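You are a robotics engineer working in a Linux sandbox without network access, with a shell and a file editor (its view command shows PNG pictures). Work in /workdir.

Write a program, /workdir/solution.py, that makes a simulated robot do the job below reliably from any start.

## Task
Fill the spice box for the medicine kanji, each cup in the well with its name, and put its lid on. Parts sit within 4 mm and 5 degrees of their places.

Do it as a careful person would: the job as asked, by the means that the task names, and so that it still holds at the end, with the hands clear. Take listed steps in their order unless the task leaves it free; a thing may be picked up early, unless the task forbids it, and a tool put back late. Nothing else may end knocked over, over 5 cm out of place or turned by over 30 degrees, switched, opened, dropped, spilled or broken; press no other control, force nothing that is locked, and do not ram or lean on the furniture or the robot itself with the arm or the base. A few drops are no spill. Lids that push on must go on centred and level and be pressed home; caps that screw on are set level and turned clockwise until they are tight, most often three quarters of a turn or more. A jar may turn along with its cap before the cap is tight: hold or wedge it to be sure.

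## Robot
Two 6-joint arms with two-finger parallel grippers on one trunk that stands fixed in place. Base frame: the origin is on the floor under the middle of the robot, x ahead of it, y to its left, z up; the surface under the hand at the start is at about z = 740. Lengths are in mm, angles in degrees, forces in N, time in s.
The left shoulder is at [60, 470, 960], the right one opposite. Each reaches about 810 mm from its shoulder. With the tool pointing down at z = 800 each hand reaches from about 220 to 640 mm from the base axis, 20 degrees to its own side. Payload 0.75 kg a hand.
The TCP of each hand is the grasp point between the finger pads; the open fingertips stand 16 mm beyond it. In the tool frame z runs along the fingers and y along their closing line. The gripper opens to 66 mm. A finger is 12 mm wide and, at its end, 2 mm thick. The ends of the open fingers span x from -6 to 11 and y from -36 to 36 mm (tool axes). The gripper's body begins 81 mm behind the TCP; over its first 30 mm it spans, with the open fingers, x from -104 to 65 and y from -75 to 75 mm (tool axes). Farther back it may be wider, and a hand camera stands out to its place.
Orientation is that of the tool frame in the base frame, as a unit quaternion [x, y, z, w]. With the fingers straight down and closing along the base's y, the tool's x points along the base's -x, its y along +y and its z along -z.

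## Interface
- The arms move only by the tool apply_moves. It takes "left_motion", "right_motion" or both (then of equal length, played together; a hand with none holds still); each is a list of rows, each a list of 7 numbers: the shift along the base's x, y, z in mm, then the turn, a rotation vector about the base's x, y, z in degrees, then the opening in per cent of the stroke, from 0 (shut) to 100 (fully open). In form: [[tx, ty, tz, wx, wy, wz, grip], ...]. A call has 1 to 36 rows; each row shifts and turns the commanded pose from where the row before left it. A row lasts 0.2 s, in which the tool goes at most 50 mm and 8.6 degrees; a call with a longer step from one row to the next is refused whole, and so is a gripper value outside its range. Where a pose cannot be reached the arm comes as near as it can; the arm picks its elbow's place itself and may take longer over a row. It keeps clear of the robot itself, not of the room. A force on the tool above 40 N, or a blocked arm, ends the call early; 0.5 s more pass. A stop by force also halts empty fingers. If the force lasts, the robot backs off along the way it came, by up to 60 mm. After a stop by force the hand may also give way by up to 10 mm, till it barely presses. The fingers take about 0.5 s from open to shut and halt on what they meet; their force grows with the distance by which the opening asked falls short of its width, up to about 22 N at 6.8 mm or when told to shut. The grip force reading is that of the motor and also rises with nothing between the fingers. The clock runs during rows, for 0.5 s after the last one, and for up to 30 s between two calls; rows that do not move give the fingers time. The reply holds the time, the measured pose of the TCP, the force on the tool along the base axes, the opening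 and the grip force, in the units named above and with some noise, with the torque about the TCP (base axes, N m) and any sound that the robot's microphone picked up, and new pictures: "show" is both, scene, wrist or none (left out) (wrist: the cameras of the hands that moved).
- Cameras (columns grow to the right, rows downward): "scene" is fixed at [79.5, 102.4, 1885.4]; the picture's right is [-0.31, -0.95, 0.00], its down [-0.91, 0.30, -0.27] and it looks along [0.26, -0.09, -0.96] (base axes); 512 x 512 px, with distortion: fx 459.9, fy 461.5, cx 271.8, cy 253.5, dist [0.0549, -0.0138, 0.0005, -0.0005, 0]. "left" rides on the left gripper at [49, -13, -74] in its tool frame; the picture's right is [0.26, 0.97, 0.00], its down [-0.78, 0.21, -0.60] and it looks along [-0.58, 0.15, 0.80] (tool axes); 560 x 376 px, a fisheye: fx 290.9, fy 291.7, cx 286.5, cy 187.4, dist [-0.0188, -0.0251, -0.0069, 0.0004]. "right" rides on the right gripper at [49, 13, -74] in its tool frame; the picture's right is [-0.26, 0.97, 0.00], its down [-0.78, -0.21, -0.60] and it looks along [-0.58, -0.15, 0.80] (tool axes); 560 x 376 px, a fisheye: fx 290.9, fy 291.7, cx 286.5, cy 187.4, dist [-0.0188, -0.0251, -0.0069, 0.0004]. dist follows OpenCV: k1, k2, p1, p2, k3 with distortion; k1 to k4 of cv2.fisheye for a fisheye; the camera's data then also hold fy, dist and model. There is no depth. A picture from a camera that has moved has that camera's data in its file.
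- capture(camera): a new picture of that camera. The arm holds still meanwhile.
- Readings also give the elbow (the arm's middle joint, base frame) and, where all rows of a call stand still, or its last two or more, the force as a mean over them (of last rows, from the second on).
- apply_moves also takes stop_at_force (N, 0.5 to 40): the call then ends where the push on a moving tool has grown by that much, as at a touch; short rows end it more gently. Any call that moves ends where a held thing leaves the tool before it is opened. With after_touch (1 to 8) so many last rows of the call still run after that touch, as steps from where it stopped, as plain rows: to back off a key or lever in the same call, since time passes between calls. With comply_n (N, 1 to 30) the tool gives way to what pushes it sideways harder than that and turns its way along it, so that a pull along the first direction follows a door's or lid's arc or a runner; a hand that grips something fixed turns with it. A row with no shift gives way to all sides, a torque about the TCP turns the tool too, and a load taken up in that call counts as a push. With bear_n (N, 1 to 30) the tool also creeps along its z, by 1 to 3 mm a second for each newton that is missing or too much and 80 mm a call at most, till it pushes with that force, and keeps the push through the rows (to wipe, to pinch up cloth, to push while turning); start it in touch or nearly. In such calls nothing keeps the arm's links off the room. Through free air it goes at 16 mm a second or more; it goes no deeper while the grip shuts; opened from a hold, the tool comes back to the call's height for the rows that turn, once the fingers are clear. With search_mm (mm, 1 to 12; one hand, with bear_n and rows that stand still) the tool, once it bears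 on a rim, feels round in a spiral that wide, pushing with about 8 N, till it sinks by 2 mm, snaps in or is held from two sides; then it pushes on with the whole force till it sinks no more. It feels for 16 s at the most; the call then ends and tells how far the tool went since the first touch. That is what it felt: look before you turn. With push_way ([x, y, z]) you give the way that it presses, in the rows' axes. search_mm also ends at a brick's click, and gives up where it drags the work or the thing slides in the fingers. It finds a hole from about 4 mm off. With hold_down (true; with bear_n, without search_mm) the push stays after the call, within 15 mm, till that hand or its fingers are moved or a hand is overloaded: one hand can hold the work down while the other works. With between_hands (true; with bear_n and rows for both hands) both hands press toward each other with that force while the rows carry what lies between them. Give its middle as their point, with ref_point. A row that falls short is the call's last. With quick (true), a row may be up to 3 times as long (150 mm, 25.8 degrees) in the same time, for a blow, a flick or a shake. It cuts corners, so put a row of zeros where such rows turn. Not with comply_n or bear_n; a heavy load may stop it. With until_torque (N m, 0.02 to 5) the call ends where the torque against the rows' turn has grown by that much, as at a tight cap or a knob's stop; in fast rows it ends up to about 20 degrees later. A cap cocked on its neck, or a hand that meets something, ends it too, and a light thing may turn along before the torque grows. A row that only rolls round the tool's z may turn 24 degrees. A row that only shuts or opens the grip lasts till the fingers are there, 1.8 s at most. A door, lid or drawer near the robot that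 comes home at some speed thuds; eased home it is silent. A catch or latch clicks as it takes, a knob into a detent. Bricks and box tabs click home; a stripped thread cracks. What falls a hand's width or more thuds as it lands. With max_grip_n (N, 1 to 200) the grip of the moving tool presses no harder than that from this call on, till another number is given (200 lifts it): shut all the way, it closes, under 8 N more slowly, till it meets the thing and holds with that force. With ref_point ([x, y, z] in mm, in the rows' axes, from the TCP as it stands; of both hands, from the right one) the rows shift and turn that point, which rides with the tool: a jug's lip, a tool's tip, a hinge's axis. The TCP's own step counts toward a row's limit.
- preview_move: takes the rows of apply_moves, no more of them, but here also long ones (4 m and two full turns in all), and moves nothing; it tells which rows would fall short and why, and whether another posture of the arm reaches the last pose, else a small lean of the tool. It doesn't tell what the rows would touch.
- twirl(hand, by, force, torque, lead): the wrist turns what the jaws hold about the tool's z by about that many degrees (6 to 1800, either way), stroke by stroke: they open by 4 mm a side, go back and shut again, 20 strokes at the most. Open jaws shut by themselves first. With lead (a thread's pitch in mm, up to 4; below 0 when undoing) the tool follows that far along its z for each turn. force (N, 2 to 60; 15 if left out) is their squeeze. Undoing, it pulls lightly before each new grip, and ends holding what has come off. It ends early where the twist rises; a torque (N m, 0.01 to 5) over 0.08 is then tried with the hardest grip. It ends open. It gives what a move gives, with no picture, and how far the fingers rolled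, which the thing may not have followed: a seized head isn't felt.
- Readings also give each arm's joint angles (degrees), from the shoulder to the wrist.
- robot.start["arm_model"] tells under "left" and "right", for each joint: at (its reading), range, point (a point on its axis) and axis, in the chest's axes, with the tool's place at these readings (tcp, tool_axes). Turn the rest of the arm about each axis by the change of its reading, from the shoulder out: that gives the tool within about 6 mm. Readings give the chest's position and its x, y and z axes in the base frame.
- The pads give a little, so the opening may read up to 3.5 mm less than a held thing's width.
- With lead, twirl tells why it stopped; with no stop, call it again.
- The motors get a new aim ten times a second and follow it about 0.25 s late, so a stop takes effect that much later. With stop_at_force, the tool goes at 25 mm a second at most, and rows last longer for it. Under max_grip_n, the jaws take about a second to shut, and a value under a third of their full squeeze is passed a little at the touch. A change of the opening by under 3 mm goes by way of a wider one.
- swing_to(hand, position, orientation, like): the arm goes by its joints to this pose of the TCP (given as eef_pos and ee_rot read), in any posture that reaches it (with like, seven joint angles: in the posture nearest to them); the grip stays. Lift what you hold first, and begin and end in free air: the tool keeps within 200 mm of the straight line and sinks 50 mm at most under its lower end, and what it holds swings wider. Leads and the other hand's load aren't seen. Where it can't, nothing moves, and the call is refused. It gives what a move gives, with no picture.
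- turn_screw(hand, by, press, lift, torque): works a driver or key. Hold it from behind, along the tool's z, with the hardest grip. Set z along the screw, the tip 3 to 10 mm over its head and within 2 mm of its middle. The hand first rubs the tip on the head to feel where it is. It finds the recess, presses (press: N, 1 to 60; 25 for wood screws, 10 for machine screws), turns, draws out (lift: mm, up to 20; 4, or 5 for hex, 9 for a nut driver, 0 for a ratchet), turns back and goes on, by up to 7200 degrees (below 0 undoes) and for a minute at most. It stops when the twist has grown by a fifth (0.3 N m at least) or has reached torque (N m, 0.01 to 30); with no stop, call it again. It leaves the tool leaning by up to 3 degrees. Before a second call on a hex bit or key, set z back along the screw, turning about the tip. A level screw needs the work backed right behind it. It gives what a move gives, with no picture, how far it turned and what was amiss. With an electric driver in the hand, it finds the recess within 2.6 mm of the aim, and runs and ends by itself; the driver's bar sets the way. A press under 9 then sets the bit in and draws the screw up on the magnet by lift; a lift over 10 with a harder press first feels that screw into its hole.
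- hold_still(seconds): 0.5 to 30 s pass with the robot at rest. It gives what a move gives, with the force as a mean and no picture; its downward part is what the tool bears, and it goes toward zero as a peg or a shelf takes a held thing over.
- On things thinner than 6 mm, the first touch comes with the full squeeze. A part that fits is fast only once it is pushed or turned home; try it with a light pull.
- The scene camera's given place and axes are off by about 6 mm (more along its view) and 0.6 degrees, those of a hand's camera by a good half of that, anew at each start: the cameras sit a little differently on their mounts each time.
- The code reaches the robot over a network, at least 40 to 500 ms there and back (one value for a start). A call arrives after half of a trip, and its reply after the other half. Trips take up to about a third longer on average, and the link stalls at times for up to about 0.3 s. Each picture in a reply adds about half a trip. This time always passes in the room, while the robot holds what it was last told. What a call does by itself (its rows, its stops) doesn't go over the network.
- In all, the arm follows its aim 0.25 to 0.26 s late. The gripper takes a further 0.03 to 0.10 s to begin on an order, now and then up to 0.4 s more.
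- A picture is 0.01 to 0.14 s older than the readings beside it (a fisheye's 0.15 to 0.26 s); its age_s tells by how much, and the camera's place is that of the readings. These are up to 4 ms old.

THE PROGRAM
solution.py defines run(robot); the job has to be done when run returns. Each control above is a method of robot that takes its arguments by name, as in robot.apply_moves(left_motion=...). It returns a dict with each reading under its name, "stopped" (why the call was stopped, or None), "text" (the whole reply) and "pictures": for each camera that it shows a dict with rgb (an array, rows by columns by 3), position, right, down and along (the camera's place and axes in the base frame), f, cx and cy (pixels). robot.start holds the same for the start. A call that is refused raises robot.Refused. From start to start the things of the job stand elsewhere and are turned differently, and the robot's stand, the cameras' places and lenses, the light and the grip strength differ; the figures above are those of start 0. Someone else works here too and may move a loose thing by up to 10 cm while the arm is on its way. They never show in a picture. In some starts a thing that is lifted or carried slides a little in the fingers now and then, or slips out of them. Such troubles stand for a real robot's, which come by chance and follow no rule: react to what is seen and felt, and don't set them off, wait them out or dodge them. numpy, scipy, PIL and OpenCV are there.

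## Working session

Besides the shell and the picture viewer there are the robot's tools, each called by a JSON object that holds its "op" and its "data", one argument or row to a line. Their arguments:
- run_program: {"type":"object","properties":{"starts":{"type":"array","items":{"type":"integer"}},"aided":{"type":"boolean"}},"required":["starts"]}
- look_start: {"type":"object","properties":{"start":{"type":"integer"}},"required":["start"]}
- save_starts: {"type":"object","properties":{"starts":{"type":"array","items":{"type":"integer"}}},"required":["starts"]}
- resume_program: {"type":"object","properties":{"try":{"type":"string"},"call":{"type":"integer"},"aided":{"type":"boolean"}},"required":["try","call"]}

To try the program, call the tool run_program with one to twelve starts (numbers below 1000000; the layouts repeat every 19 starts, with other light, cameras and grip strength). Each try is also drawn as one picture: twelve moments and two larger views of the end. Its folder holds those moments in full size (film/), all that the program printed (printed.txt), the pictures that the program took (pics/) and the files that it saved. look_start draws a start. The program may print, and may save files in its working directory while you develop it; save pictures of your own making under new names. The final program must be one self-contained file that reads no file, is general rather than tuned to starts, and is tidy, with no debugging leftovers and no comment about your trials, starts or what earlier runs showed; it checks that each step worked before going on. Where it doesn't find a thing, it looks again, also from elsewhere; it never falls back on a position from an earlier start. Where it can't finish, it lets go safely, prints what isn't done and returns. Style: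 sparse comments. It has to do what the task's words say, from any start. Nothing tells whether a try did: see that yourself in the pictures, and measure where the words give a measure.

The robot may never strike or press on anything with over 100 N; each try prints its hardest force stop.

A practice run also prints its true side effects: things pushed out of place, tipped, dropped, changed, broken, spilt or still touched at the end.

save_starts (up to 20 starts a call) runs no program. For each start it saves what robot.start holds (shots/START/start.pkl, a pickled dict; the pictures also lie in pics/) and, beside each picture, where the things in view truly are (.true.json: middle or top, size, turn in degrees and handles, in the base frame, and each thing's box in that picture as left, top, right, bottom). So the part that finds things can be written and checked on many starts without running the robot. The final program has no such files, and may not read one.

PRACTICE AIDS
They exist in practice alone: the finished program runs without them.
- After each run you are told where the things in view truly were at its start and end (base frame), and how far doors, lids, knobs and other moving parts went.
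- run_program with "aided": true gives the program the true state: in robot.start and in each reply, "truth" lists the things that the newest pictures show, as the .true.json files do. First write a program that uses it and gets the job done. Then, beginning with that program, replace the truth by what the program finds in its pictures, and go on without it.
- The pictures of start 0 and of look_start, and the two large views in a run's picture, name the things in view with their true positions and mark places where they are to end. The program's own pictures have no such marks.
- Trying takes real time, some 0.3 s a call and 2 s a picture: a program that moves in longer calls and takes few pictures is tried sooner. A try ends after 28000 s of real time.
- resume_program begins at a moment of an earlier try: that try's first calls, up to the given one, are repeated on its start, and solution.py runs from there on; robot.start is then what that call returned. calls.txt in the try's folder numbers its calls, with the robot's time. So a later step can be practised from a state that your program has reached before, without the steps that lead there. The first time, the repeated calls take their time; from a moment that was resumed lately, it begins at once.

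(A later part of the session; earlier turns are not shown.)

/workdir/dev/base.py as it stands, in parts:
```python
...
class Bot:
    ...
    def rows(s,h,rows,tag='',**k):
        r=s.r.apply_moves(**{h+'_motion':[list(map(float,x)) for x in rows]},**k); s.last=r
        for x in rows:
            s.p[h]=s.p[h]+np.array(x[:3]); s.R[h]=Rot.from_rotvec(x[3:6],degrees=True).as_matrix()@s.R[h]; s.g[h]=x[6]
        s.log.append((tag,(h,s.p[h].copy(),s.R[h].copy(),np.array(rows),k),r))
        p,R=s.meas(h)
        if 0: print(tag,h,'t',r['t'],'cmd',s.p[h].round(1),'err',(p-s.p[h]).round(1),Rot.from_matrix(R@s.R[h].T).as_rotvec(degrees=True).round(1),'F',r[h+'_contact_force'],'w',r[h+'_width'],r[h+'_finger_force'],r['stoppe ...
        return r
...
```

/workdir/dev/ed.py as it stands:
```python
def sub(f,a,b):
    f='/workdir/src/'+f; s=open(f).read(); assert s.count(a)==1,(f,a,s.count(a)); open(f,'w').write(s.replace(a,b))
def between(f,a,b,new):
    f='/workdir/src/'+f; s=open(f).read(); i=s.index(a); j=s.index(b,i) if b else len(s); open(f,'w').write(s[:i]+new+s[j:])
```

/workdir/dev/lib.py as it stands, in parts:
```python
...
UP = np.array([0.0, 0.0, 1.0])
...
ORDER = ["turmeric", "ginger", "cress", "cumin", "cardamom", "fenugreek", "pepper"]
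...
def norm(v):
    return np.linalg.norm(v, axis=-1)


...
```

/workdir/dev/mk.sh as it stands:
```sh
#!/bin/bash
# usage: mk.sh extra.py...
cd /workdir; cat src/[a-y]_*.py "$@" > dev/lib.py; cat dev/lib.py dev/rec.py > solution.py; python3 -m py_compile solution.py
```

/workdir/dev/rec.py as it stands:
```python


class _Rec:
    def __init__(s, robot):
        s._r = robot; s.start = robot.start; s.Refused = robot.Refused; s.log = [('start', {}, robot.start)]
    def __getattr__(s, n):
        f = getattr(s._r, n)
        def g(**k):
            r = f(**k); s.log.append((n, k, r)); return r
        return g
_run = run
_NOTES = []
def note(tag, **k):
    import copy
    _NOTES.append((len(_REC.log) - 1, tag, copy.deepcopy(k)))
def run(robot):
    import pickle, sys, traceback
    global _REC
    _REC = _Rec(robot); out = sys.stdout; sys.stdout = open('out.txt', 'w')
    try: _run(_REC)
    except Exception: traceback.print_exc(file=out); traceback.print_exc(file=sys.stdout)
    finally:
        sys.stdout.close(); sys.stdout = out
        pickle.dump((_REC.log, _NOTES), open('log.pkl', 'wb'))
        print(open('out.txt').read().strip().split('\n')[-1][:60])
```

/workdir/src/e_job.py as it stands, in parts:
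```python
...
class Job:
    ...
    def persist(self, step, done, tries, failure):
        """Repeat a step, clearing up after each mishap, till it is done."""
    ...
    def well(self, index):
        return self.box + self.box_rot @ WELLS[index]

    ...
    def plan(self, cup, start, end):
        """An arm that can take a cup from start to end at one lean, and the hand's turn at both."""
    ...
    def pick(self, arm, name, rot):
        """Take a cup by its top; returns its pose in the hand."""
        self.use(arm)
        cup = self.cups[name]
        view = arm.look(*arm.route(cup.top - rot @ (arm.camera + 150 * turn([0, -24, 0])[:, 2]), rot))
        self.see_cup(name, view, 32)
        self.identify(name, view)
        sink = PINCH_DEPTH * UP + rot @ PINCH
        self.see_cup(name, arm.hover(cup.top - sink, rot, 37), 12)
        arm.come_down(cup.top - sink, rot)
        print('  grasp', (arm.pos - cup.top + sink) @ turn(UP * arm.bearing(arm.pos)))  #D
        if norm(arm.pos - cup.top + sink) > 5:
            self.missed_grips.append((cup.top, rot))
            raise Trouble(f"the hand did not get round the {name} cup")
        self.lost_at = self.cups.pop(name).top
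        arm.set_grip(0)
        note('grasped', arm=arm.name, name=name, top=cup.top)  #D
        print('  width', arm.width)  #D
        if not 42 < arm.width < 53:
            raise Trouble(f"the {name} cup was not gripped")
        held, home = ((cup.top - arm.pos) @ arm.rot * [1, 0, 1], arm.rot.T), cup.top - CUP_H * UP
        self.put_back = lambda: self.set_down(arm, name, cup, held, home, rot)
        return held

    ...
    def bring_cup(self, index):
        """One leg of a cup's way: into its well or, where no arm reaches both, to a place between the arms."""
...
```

{"op": "run_program", "data": {
  "starts": [15,9],
  "aided": true
}}

```text
start 15: the program ran to its end; ended at 1109 s after 508 calls; force stops 0; side effects: none; picture: runs/048_start15/film.png
truly, at the start (base frame, mm): spice box middle [415.0, -138.0, 760.0], turned 10.0 degrees; turmeric cup middle [467.0, 81.0, 767.0], turned 179.0 degrees; cumin cup middle [362.0, 235.0, 767.0], turned -100.0 degrees; cress cup middle [610.0, 218.0, 763.0], turned -61.0 degrees; ginger cup middle [362.0, 65.0, 767.0], turned -86.0 degrees; pepper cup middle [400.0, 391.0, 763.0], turned 93.0 degrees; fenugreek cup middle [541.0, 128.0, 767.0], turned 136.0 degrees; cardamom cup middle [563.0, 379.0, 763.0], turned -33.0 degrees; spice box lid middle [449.0, -409.0, 775.0], turned 84.0 degrees; mustard cup middle [362.0, 150.0, 767.0], turned -93.0 degrees; chilli cup middle [447.0, 150.0, 767.0], turned -100.0 degrees; cream tray middle [447.0, 150.0, 745.0], turned -90.0 degrees; leaflet middle [719.0, -119.0, 873.0], turned -86.0 degrees
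truly, at the end (base frame, mm): spice box middle [415.0, -136.0, 760.0], turned 11.0 degrees; turmeric cup middle [414.0, -136.0, 776.0], turned -166.0 degrees; cumin cup middle [481.0, -124.0, 776.0], turned 151.0 degrees; cress cup middle [437.0, -71.0, 776.0], turned -88.0 degrees; ginger cup middle [370.0, -84.0, 776.0], turned -126.0 degrees; pepper cup middle [348.0, -148.0, 776.0], turned 168.0 degrees; fenugreek cup middle [391.0, -200.0, 776.0], turned 112.0 degrees; cardamom cup middle [458.0, -188.0, 776.0], turned 47.0 degrees; spice box lid middle [449.0, -409.0, 775.0], turned 84.0 degrees; mustard cup middle [361.0, 150.0, 767.0], turned -93.0 degrees; chilli cup middle [444.0, 149.0, 767.0], turned -101.0 degrees; cream tray middle [446.0, 150.0, 745.0], turned -90.0 degrees; leaflet middle [719.0, -119.0, 873.0], turned -86.0 degrees
done

start 9: the program ran to its end; ended at 400 s after 165 calls; force stops 0; side effects: none; picture: runs/048_start9/film.png
truly, at the start (base frame, mm): spice box middle [424.0, -101.0, 760.0], turned -87.0 degrees; turmeric cup middle [403.0, 122.0, 767.0], turned -102.0 degrees; cumin cup middle [406.0, 443.0, 763.0], turned -102.0 degrees; cress cup middle [482.0, 200.0, 767.0], turned -79.0 degrees; ginger cup middle [300.0, 286.0, 767.0], turned -41.0 degrees; pepper cup middle [449.0, 280.0, 767.0], turned 61.0 degrees; fenugreek cup middle [599.0, 182.0, 763.0], turned -49.0 degrees; cardamom cup middle [505.0, 384.0, 763.0], turned 96.0 degrees; spice box lid middle [430.0, -420.0, 775.0], turned -110.0 degrees; mustard cup middle [312.0, 200.0, 767.0], turned -93.0 degrees; chilli cup middle [397.0, 200.0, 767.0], turned -100.0 degrees; cream tray middle [397.0, 200.0, 745.0], turned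 -90.0 degrees
truly, at the end (base frame, mm): spice box middle [424.0, -101.0, 760.0], turned -87.0 degrees; turmeric cup middle [423.0, -101.0, 776.0], turned -74.0 degrees; cumin cup middle [406.0, 443.0, 763.0], turned -102.0 degrees; cress cup middle [482.0, 200.0, 767.0], turned -79.0 degrees; ginger cup middle [368.0, 128.0, 767.0], turned -4.0 degrees; pepper cup middle [449.0, 280.0, 767.0], turned 61.0 degrees; fenugreek cup middle [599.0, 182.0, 763.0], turned -49.0 degrees; cardamom cup middle [505.0, 384.0, 763.0], turned 96.0 degrees; spice box lid middle [430.0, -420.0, 775.0], turned -110.0 degrees; chilli cup middle [403.0, 200.0, 767.0], turned -97.0 degrees; mustard cup middle [312.0, 200.0, 767.0], turned -93.0 degrees; cream tray middle [397.0, 200.0, 745.0], turned -90.0 degrees; paste cup middle [697.0, 215.0, 776.0], turned -90.0 degrees; leaflet middle [690.0, -86.0, 873.0], turned -88.0 degrees
Traceback (most recent call last):
  File "solution.py", line 1653, in run
    try: _run(_REC)
         ~~~~^^^^^^
  File "solution.py", line 1631, in run
    job.persist(lambda: job.bring_cup(index), lambda: index in job.filled, 6, f"the {name} cup is not in its well")
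    ~~~~~~~~~~~^^^^^^^^^^^^^^^^^^^^^^^^^^^^^^^^^^^^^^^^^^^^^^^^^^^^^^^^^^^^^^^^^^^^^^^^^^^^^^^^^^^^^^^^^^^^^^^^^^^^
  File "solution.py", line 907, in persist
    raise GiveUp(failure)
<run_path>.GiveUp: the ginger cup is not in its well
<run_path>.GiveUp: the ginger cup is not in its well
```

```bash
cd /workdir; grep -v '^ \|^cal\|^box\|^cups' runs/048_start15/out.txt | cut -c1-90 | tr '\n' '|'; echo; echo; awk '/DROP ginger/{f=1} f' runs/048_start9/out.txt | cut -c1-200 | head -44
```

```text
turmeric|turmeric|turmeric|DROP ginger flip ([404.0, 74.0, 767.0], 180, -153.0)|ginger|ginger|the ginger cup is not where it was|ginger|ginger|the ginger cup is not where it was|ginger|ginger|cress|DROP cumin bybox ([322.0, -33.0, 763.0], 0, -124.0)|cumin|cumin|DROP cardamom flip ([382.0, 71.0, 767.0], 180, 112.0)|cardamom|cardamom|the cardamom cup is not where it was|cardamom|cardamom|DROP fenugreek bybox ([280.0, -117.0, 763.0], 0, 96.0)|fenugreek|fenugreek|DROP pepper bybox ([407.0, -3.0, 769.0], 18, 61.0)|pepper|pepper|the pepper cup is not where it was|pepper|pepper|done||

DROP ginger flip ([355.0, 121.0, 767.0], 180, 143.0)
ginger
cups {'ginger': ([354.0, 119.0], 0.45, 11), 'cress': ([480.0, 199.0], 0.85, 1), 'cumin': ([402.0, 440.0], 0.62, 2), 'cardamom': ([502.0, 384.0], 0.89, 2), 'fenugreek': ([594.0, 183.0], 0.71, 3), 'pepp
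ginger
  plan right 24.0
  cup q 0.52 [ 2.6  7.5 -2.8] 785.2 [ 0.1  0.1 -0. ]
the ginger cup is not where it was
ginger
cups {'cress': ([481.0, 199.0], 0.87, 1), 'cumin': ([401.0, 438.0], 0.61, 2), 'cardamom': ([502.0, 383.0], 0.9, 1), 'fenugreek': ([596.0, 182.0], 0.77, 2), 'pepper': ([448.0, 279.0], 0.9, 0), 'chilli'
cups {'cress': ([481.0, 199.0], 0.86, 2), 'cumin': ([401.0, 438.0], 0.61, 2), 'cardamom': ([502.0, 383.0], 0.9, 1), 'fenugreek': ([596.0, 181.0], 0.73, 2), 'pepper': ([448.0, 279.0], 0.89, 1), 'chilli
  stray [354.2 118.8] 0.84 [352.9 117.9 762.2] 177 96
  stray [352.9 117.9] 0.80 [353.  118.4 762.4] 177 92
  rescue plan 4.9 left [-2.5 -0.  -9. ] 0.0 30.0 0.0
  stray q 0.64 [-0.8  2.6 -5.7] [-0. -0. -0.]
  stray grasp [-1.1  0.3  0.9] [0.4, -0.7, 1.4]
  stray width 47.8
  stand up [343. 120. 744.] 45.0 68.0 0.0 107.0
  stood [ 3.  -5.1 -2. ] [-2.0, 3.5, 2.8]
ginger
  plan right 21.0
  cup q 0.30 [  2.4 -18.9   5.7] 795.7 [-0.1  0.  -0. ]
the ginger cup is not where it was
ginger
cups {'cress': ([480.0, 200.0], 0.85, 1), 'cumin': ([401.0, 438.0], 0.59, 3), 'cardamom': ([502.0, 384.0], 0.89, 1), 'fenugreek': ([596.0, 182.0], 0.79, 3), 'pepper': ([447.0, 279.0], 0.91, 1), 'chill
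cups {'cress': ([480.0, 200.0], 0.85, 2), 'cumin': ([401.0, 438.0], 0.59, 3), 'cardamom': ([502.0, 384.0], 0.89, 1), 'fenugreek': ([596.0, 181.0], 0.75, 3), 'pepper': ([448.0, 279.0], 0.9, 1), 'chilli
  stray [343. 120.] 1.03 [361.2 122.  766. ] 89 20
  rescue plan 8.0 left [-2.5 -0.  -9. ] 69.0 25.0 0.0
  stray q 0.69 [-0.6  2.6 -0.3] [ 0.  0. -0.]
  stray grasp [-0.7  2.2 -1. ] [-4.2, 2.5, 1.4]
  stray width 47.8
  stand up [358. 126. 744.] 45.0 69.0 0.0 19.0
  stood [ 1.  -1.4 -1.6] [-1.2, 3.3, 6.5]
ginger
  plan right 24.0
  cup q 0.68 [ 9.2  2.5 -1. ] 789.0 [ 0.3 -0.  -0. ]
  close 1.3 [ 1.3 20.8] [0. 0.]
  cup q 0.77 [-0.1 -0.2  1.1] 790.1 [ 0.3  0.  -0. ]
  again [0.1 1.8 5.6]
  grasp [-2.1 -0.1 -4.7]
the hand did not get round the ginger cup
Traceback (most recent call last):
  File "solution.py", line 1653, in run
    try: _run(_REC)
         ~~~~^^^^^^
```

```bash
cd /workdir; cat > dev/e1.py <<'E'
from ed import *
sub('e_job.py','''        if norm(arm.pos - cup.top + sink) > 5:''','''        if norm((arm.pos - cup.top + sink) / [5, 5, 7]) > 1:''')
E
python3 dev/e1.py; cat > dev/x16.py <<'E'


class _Dropper:
    def __init__(s, robot, rng): s._r = robot; s.start = robot.start; s.Refused = robot.Refused; s.name = None; s.rng = rng
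    def __getattr__(s, n): return getattr(s._r, n)
    def apply_moves(s, **k):
        if s.name is None: return s._r.apply_moves(**k)
        key = [x for x in k if x.endswith('_motion')][0]; rows = k[key]; name, s.name = s.name, None
        at = int(s.rng.integers(3, max(len(rows) - 2, 4)))
        k[key] = [r[:6] + [100.0 if i >= at else r[6]] for i, r in enumerate(rows[:at + 4])]; k['show'] = 'none'
        s._r.apply_moves(**k); r = dict(s._r.hold_still(seconds=2))
        t = {t['name']: t for t in s._r.capture(camera='scene')['truth']}.get(name + ' cup')
        print('DROP', name, key[0], at, len(rows), t and (t['centre'], t['tilt'], t['yaw']))
        r['stopped'] = 'dropped'; r[key[:-7] + '_width'] = 0.0
        return r

def run(robot):
    np.set_printoptions(precision=1, suppress=True, linewidth=200)
    rng = np.random.default_rng(int(abs(robot.start['left_eef_pos'][0]) * 10) + SEED)
    robot = _Dropper(robot, rng); job = Job(robot)
    job.persist(job.set_up, lambda: job.box_seen, 4, "x")
    pick = job.pick; todo = set(ORDER[1:])
    def dropping_pick(arm, name, rot):
        held = pick(arm, name, rot)
        direct = job.plan(None, arm.pos, job.well(ORDER.index(name))) is not None
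        if name in todo and (direct or rng.random() < 0.35):
            todo.discard(name); robot.name = name
        return held
    job.pick = dropping_pick
    try:
        for index, name in enumerate(ORDER):
            job.persist(lambda: job.bring_cup(index), lambda: index in job.filled, 14, f"the {name} cup is not in its well")
        print('done\n')
    except GiveUp as e: print('GAVE UP', e)
SEED = 1
E
bash dev/mk.sh dev/x16.py; cat > dev/sum2.sh <<'E'
#!/bin/bash
cd /workdir; for f in runs/$1_*/out.txt; do echo "$(dirname $f | cut -d_ -f2): $(grep -v '^ \|^cal\|^box\|^cups\|^[a-z]*$\|arm dropped' $f | sed 's/\.0//g; s/DROP //; s/the //g' | cut -c1-70 | tr '\n' '|') sites $(grep -c '  stray \[' $f) rescues $(grep -c 'rescue plan' $f)"; done
E
```

```text
(no output)
```

{"op": "run_program", "data": {
  "starts": [26,32,22,28],
  "aided": true
}}

```text
start 26: the program ran to its end; ended at 965 s after 474 calls; force stops 0; side effects: none; picture: runs/049_start26/film.png
truly, at the start (base frame, mm): spice box middle [471.0, -152.0, 760.0], turned -92.0 degrees; turmeric cup middle [518.0, 366.0, 763.0], turned 178.0 degrees; cumin cup middle [356.0, 217.0, 767.0], turned 117.0 degrees; cress cup middle [327.0, 359.0, 763.0], turned -144.0 degrees; ginger cup middle [337.0, 51.0, 767.0], turned -164.0 degrees; pepper cup middle [505.0, 185.0, 767.0], turned -17.0 degrees; fenugreek cup middle [485.0, 38.0, 767.0], turned 116.0 degrees; cardamom cup middle [432.0, 211.0, 767.0], turned -75.0 degrees; spice box lid middle [517.0, -507.0, 775.0], turned 20.0 degrees; mustard cup middle [352.0, 121.0, 767.0], turned -89.0 degrees; chilli cup middle [437.0, 126.0, 767.0], turned -96.0 degrees; cream tray middle [437.0, 126.0, 745.0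], turned -86.0 degrees
truly, at the end (base frame, mm): spice box middle [471.0, -153.0, 760.0], turned -92.0 degrees; turmeric cup middle [470.0, -153.0, 776.0], turned 110.0 degrees; cumin cup middle [469.0, -221.0, 776.0], turned 11.0 degrees; cress cup middle [530.0, -188.0, 776.0], turned -17.0 degrees; ginger cup middle [530.0, -120.0, 776.0], turned 172.0 degrees; pepper cup middle [472.0, -84.0, 776.0], turned -62.0 degrees; fenugreek cup middle [412.0, -116.0, 776.0], turned -11.0 degrees; cardamom cup middle [411.0, -185.0, 776.0], turned -148.0 degrees; spice box lid middle [517.0, -507.0, 775.0], turned 20.0 degrees; chilli cup middle [437.0, 126.0, 767.0], turned -96.0 degrees; cream tray middle [437.0, 126.0, 745.0], turned -86.0 degrees; leaflet middle [739.0, -128.0, 873.0], turned -88.0 degrees; mustard cup middle [352.0, 121.0, 767.0], turned -89.0 degrees; paste cup middle [747.0, 165.0, 776.0], turned -90.0 degrees
done

start 32: the program ran to its end; ended at 1180 s after 491 calls; force stops 0; side effects: none; picture: runs/049_start32/film.png
truly, at the start (base frame, mm): spice box middle [408.0, -140.0, 760.0], turned -107.0 degrees; turmeric cup middle [397.0, 65.0, 767.0], turned -93.0 degrees; cumin cup middle [354.0, 225.0, 767.0], turned 27.0 degrees; cress cup middle [454.0, 226.0, 767.0], turned 1.0 degrees; ginger cup middle [312.0, 65.0, 767.0], turned -86.0 degrees; pepper cup middle [303.0, 350.0, 763.0], turned -108.0 degrees; fenugreek cup middle [423.0, 357.0, 763.0], turned 179.0 degrees; cardamom cup middle [503.0, 75.0, 767.0], turned 60.0 degrees; spice box lid middle [447.0, -509.0, 775.0], turned -74.0 degrees; mustard cup middle [312.0, 150.0, 767.0], turned -93.0 degrees; chilli cup middle [397.0, 150.0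, 767.0], turned -100.0 degrees; cream tray middle [397.0, 150.0, 745.0], turned -90.0 degrees
truly, at the end (base frame, mm): spice box middle [407.0, -140.0, 760.0], turned -107.0 degrees; turmeric cup middle [406.0, -140.0, 776.0], turned -107.0 degrees; cumin cup middle [388.0, -205.0, 776.0], turned -18.0 degrees; cress cup middle [453.0, -190.0, 776.0], turned -67.0 degrees; ginger cup middle [474.0, -124.0, 776.0], turned -113.0 degrees; pepper cup middle [427.0, -74.0, 776.0], turned 159.0 degrees; fenugreek cup middle [361.0, -89.0, 776.0], turned -92.0 degrees; cardamom cup middle [341.0, -154.0, 776.0], turned 81.0 degrees; spice box lid middle [447.0, -509.0, 775.0], turned -74.0 degrees; chilli cup middle [396.0, 147.0, 767.0], turned -100.0 degrees; cream tray middle [397.0, 150.0, 745.0], turned -90.0 degrees; mustard cup middle [311.0, 150.0, 767.0], turned -93.0 degrees; leaflet middle [683.0, -119.0, 873.0], turned -91.0 degrees; paste cup middle [697.0, 165.0, 776.0], turned -90.0 degrees
done

start 22: the program ran to its end; ended at 1876 s after 591 calls; force stops 0; side effects: none; picture: runs/049_start22/film.png
truly, at the start (base frame, mm): spice box middle [418.0, -58.0, 760.0], turned 95.0 degrees; turmeric cup middle [293.0, 307.0, 767.0], turned -8.0 degrees; cumin cup middle [414.0, 335.0, 767.0], turned 62.0 degrees; cress cup middle [589.0, 388.0, 763.0], turned 122.0 degrees; ginger cup middle [295.0, 153.0, 767.0], turned -91.0 degrees; pepper cup middle [612.0, 254.0, 763.0], turned 108.0 degrees; fenugreek cup middle [474.0, 252.0, 767.0], turned -39.0 degrees; cardamom cup middle [402.0, 437.0, 763.0], turned -9.0 degrees; spice box lid middle [401.0, -375.0, 775.0], turned 20.0 degrees; chilli cup middle [386.0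, 231.0, 767.0], turned -105.0 degrees; mustard cup middle [302.0, 238.0, 767.0], turned -98.0 degrees; cream tray middle [386.0, 231.0, 745.0], turned -95.0 degrees; paste cup middle [697.0, 265.0, 776.0], turned -90.0 degrees; leaflet middle [682.0, -20.0, 873.0], turned -92.0 degrees
truly, at the end (base frame, mm): spice box middle [418.0, -56.0, 760.0], turned 95.0 degrees; turmeric cup middle [417.0, -56.0, 776.0], turned -28.0 degrees; cumin cup middle [411.0, 11.0, 776.0], turned -38.0 degrees; cress cup middle [356.0, -26.0, 776.0], turned 73.0 degrees; ginger cup middle [362.0, -95.0, 776.0], turned -100.0 degrees; pepper cup middle [612.0, 254.0, 763.0], turned 108.0 degrees; fenugreek cup middle [423.0, -69.0, 822.0], turned -90.0 degrees; cardamom cup middle [473.0, -18.0, 776.0], turned -35.0 degrees; spice box lid middle [401.0, -375.0, 775.0], turned 20.0 degrees; small cooker middle [782.0, 375.0, 794.0], turned -90.0 degrees; paste cup middle [697.0, 265.0, 776.0], turned -90.0 degrees; chilli cup middle [386.0, 231.0, 767.0], turned -105.0 degrees; cream tray middle [386.0, 231.0, 745.0], turned -95.0 degrees; mustard cup middle [302.0, 237.0, 767.0], turned -98.0 degrees
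GAVE UP the fenugreek cup was not found

start 28: the program ran to its end; ended at 812 s after 403 calls; force stops 0; side effects: none; picture: runs/049_start28/film.png
truly, at the start (base frame, mm): spice box middle [424.0, -101.0, 760.0], turned -87.0 degrees; turmeric cup middle [403.0, 122.0, 767.0], turned -102.0 degrees; cumin cup middle [406.0, 443.0, 763.0], turned -102.0 degrees; cress cup middle [482.0, 200.0, 767.0], turned -79.0 degrees; ginger cup middle [300.0, 286.0, 767.0], turned -41.0 degrees; pepper cup middle [449.0, 280.0, 767.0], turned 61.0 degrees; fenugreek cup middle [599.0, 182.0, 763.0], turned -49.0 degrees; cardamom cup middle [505.0, 384.0, 763.0], turned 96.0 degrees; spice box lid middle [430.0, -420.0, 775.0], turned -110.0 degrees; mustard cup middle [312.0, 200.0, 767.0], turned -93.0 degrees; chilli cup middle [397.0, 200.0, 767.0], turned -100.0 degrees; cream tray middle [397.0, 200.0, 745.0], turned -90.0 degrees; paste cup middle [697.0, 215.0, 776.0], turned -90.0 degrees
truly, at the end (base frame, mm): spice box middle [423.0, -100.0, 760.0], turned -87.0 degrees; turmeric cup middle [423.0, -101.0, 776.0], turned -73.0 degrees; cumin cup middle [426.0, -168.0, 776.0], turned -130.0 degrees; cress cup middle [482.0, -131.0, 776.0], turned -83.0 degrees; ginger cup middle [479.0, -64.0, 776.0], turned -103.0 degrees; pepper cup middle [419.0, -32.0, 776.0], turned 67.0 degrees; fenugreek cup middle [363.0, -70.0, 776.0], turned -79.0 degrees; cardamom cup middle [365.0, -138.0, 776.0], turned 1.0 degrees; spice box lid middle [430.0, -420.0, 775.0], turned -110.0 degrees; chilli cup middle [397.0, 200.0, 767.0], turned -100.0 degrees; cream tray middle [397.0, 200.0, 745.0], turned -90.0 degrees; mustard cup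 middle [309.0, 198.0, 767.0], turned -92.0 degrees; leaflet middle [690.0, -86.0, 873.0], turned -88.0 degrees; paste cup middle [697.0, 215.0, 776.0], turned -90.0 degrees
done
```

```bash
cd /workdir; bash dev/sum2.sh 049
```

```text
start22: ginger l 8 11 ([392, 26, 803], 0, -76)|cress l 13 17 ([437, 121, 767], 0, 89)|cumin l 11 14 ([457, 118, 767], 0, 9)|cardamom r 7 12 ([493, -41, 805], 90, -77)|cardamom cup is not where it was|cardamom cup is not where it was|fenugreek r 8 13 ([423, -69, 822], 0, -90)|fenugreek cup was not found|GAVE UP fenugreek cup was not found| sites 65 rescues 3
start26: left arm stopped in row 11 (left hand): held thing left tool; commande|ginger r 3 14 ([339, 55, 767], 0, -164)|cress l 4 13 ([329, 266, 771], 29, -142)|cress cup is not where it was|cumin r 11 14 ([474, -218, 794], 49, 85)|cardamom r 10 13 ([409, -179, 793], 41, -135)|fenugreek r 5 11 ([449, -22, 772], 64, 94)|fenugreek cup is not where it was|pepper r 4 11 ([387, 37, 767], 0, -38)| sites 5 rescues 4
start28: ginger r 7 12 ([408, -53, 803], 0, -80)|cress l 7 11 ([376, 92, 770], 9, -97)|cress cup is not where it was|cumin l 9 16 ([401, 266, 768], 89, 33)|cardamom r 3 12 ([324, 40, 763], 0, 38)|fenugreek l 6 13 ([532, 166, 774], 0, -51)|pepper l 5 12 ([452, 208, 767], 0, 63)| sites 4 rescues 3
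start32: ginger r 10 13 ([455, -147, 803], 0, -113)|cress l 4 10 ([444, 210, 767], 0, 0)|hand did not get round cress cup|cumin l 4 9 ([361, 181, 767], 0, 24)|cardamom r 5 13 ([370, 4, 771], 28, 35)|cardamom cup is not where it was|fenugreek l 8 15 ([397, 227, 769], 90, 174)|pepper l 10 13 ([367, 102, 768], 90, -142)|hand did not get round fallen pepper cup| sites 9 rescues 5
```

```bash
cd /workdir; ls; wc -l src/*; ls runs | tail -20; cat dev/mk.sh; cat dev/final.py
```

```text
__pycache__
dev
pics
runs
shots
solution.py
src
start0
v
  153 src/a_head.py
  321 src/b_view.py
  244 src/c_arm.py
  151 src/d_world.py
  427 src/e_job.py
  136 src/f_rescue.py
  124 src/g_lid.py
   16 src/h_run.py
 1572 total
043_start17
043_start50
044_start120
044_start121
044_start122
044_start123
044_start124
044_start125
044_start133
045_start122
046_start122
047_start114
047_start122
047_start15
048_start15
048_start9
049_start22
049_start26
049_start28
049_start32
#!/bin/bash
# usage: mk.sh extra.py...
cd /workdir; cat src/[a-y]_*.py "$@" > dev/lib.py; cat dev/lib.py dev/rec.py > solution.py; python3 -m py_compile solution.py
import glob,re,ast,builtins
text=''.join(open(f).read() for f in sorted(glob.glob('/workdir/src/[a-y]_*.py')))
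text=''.join(l for l in text.splitlines(True) if not l.rstrip().endswith('#D'))
text=re.sub(r'\n+(# -{20,} [^\n]*)\n+',r'\n\n\n\1\n\n',text)
text=re.sub(r'\n{4,}','\n\n\n',text)
open('/workdir/v/final.py','w').write(text)
tree=ast.parse(text)
print('long',[(i+1,len(l)) for i,l in enumerate(text.split('\n')) if len(l)>120])
loads={n.id for n in ast.walk(tree) if isinstance(n,ast.Name) and isinstance(n.ctx,ast.Load)}|{n.attr for n in ast.walk(tree) if isinstance(n,ast.Attribute) and isinstance(n.ctx,ast.Load)}
defs={n.name for n in ast.walk(tree) if isinstance(n,(ast.FunctionDef,ast.ClassDef))}|{n.id for n in ast.walk(tree) if isinstance(n,ast.Name) and isinstance(n.ctx,ast.Store)}|{n.attr for n in ast.walk(tree) if isinstance(n,ast.Attribute) and isinstance(n.ctx,ast.Store)}|{a.asname or a.name for n in ast.walk(tree) if isinstance(n,(ast.Import,ast.ImportFrom)) for a in n.names}
args={a.arg for n in ast.walk(tree) if isinstance(n,ast.arguments) for a in n.args+n.kwonlyargs+[x for x in(n.vararg,n.kwarg) if x]}
print('unused',defs-loads)
print('undefined',{n.id for n in ast.walk(tree) if isinstance(n,ast.Name) and isinstance(n.ctx,ast.Load)}-defs-args-set(dir(builtins))-{h.name for h in ast.walk(tree) if isinstance(h,ast.ExceptHandler)})
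for f in ast.walk(tree):
    if isinstance(f,ast.FunctionDef):
        st={n.id for n in ast.walk(f) if isinstance(n,ast.Name) and isinstance(n.ctx,ast.Store)}|{a.arg for a in f.args.args}; ld={n.id for n in ast.walk(f) if isinstance(n,ast.Name) and isinstance(n.ctx,ast.Load)}
        if st-ld-{'_','self'}: print(f.name,'unused locals',st-ld)
print([l.strip() for l in text.split('\n') if 'print(' in l or 'note(' in l or 'truth' in l])
```

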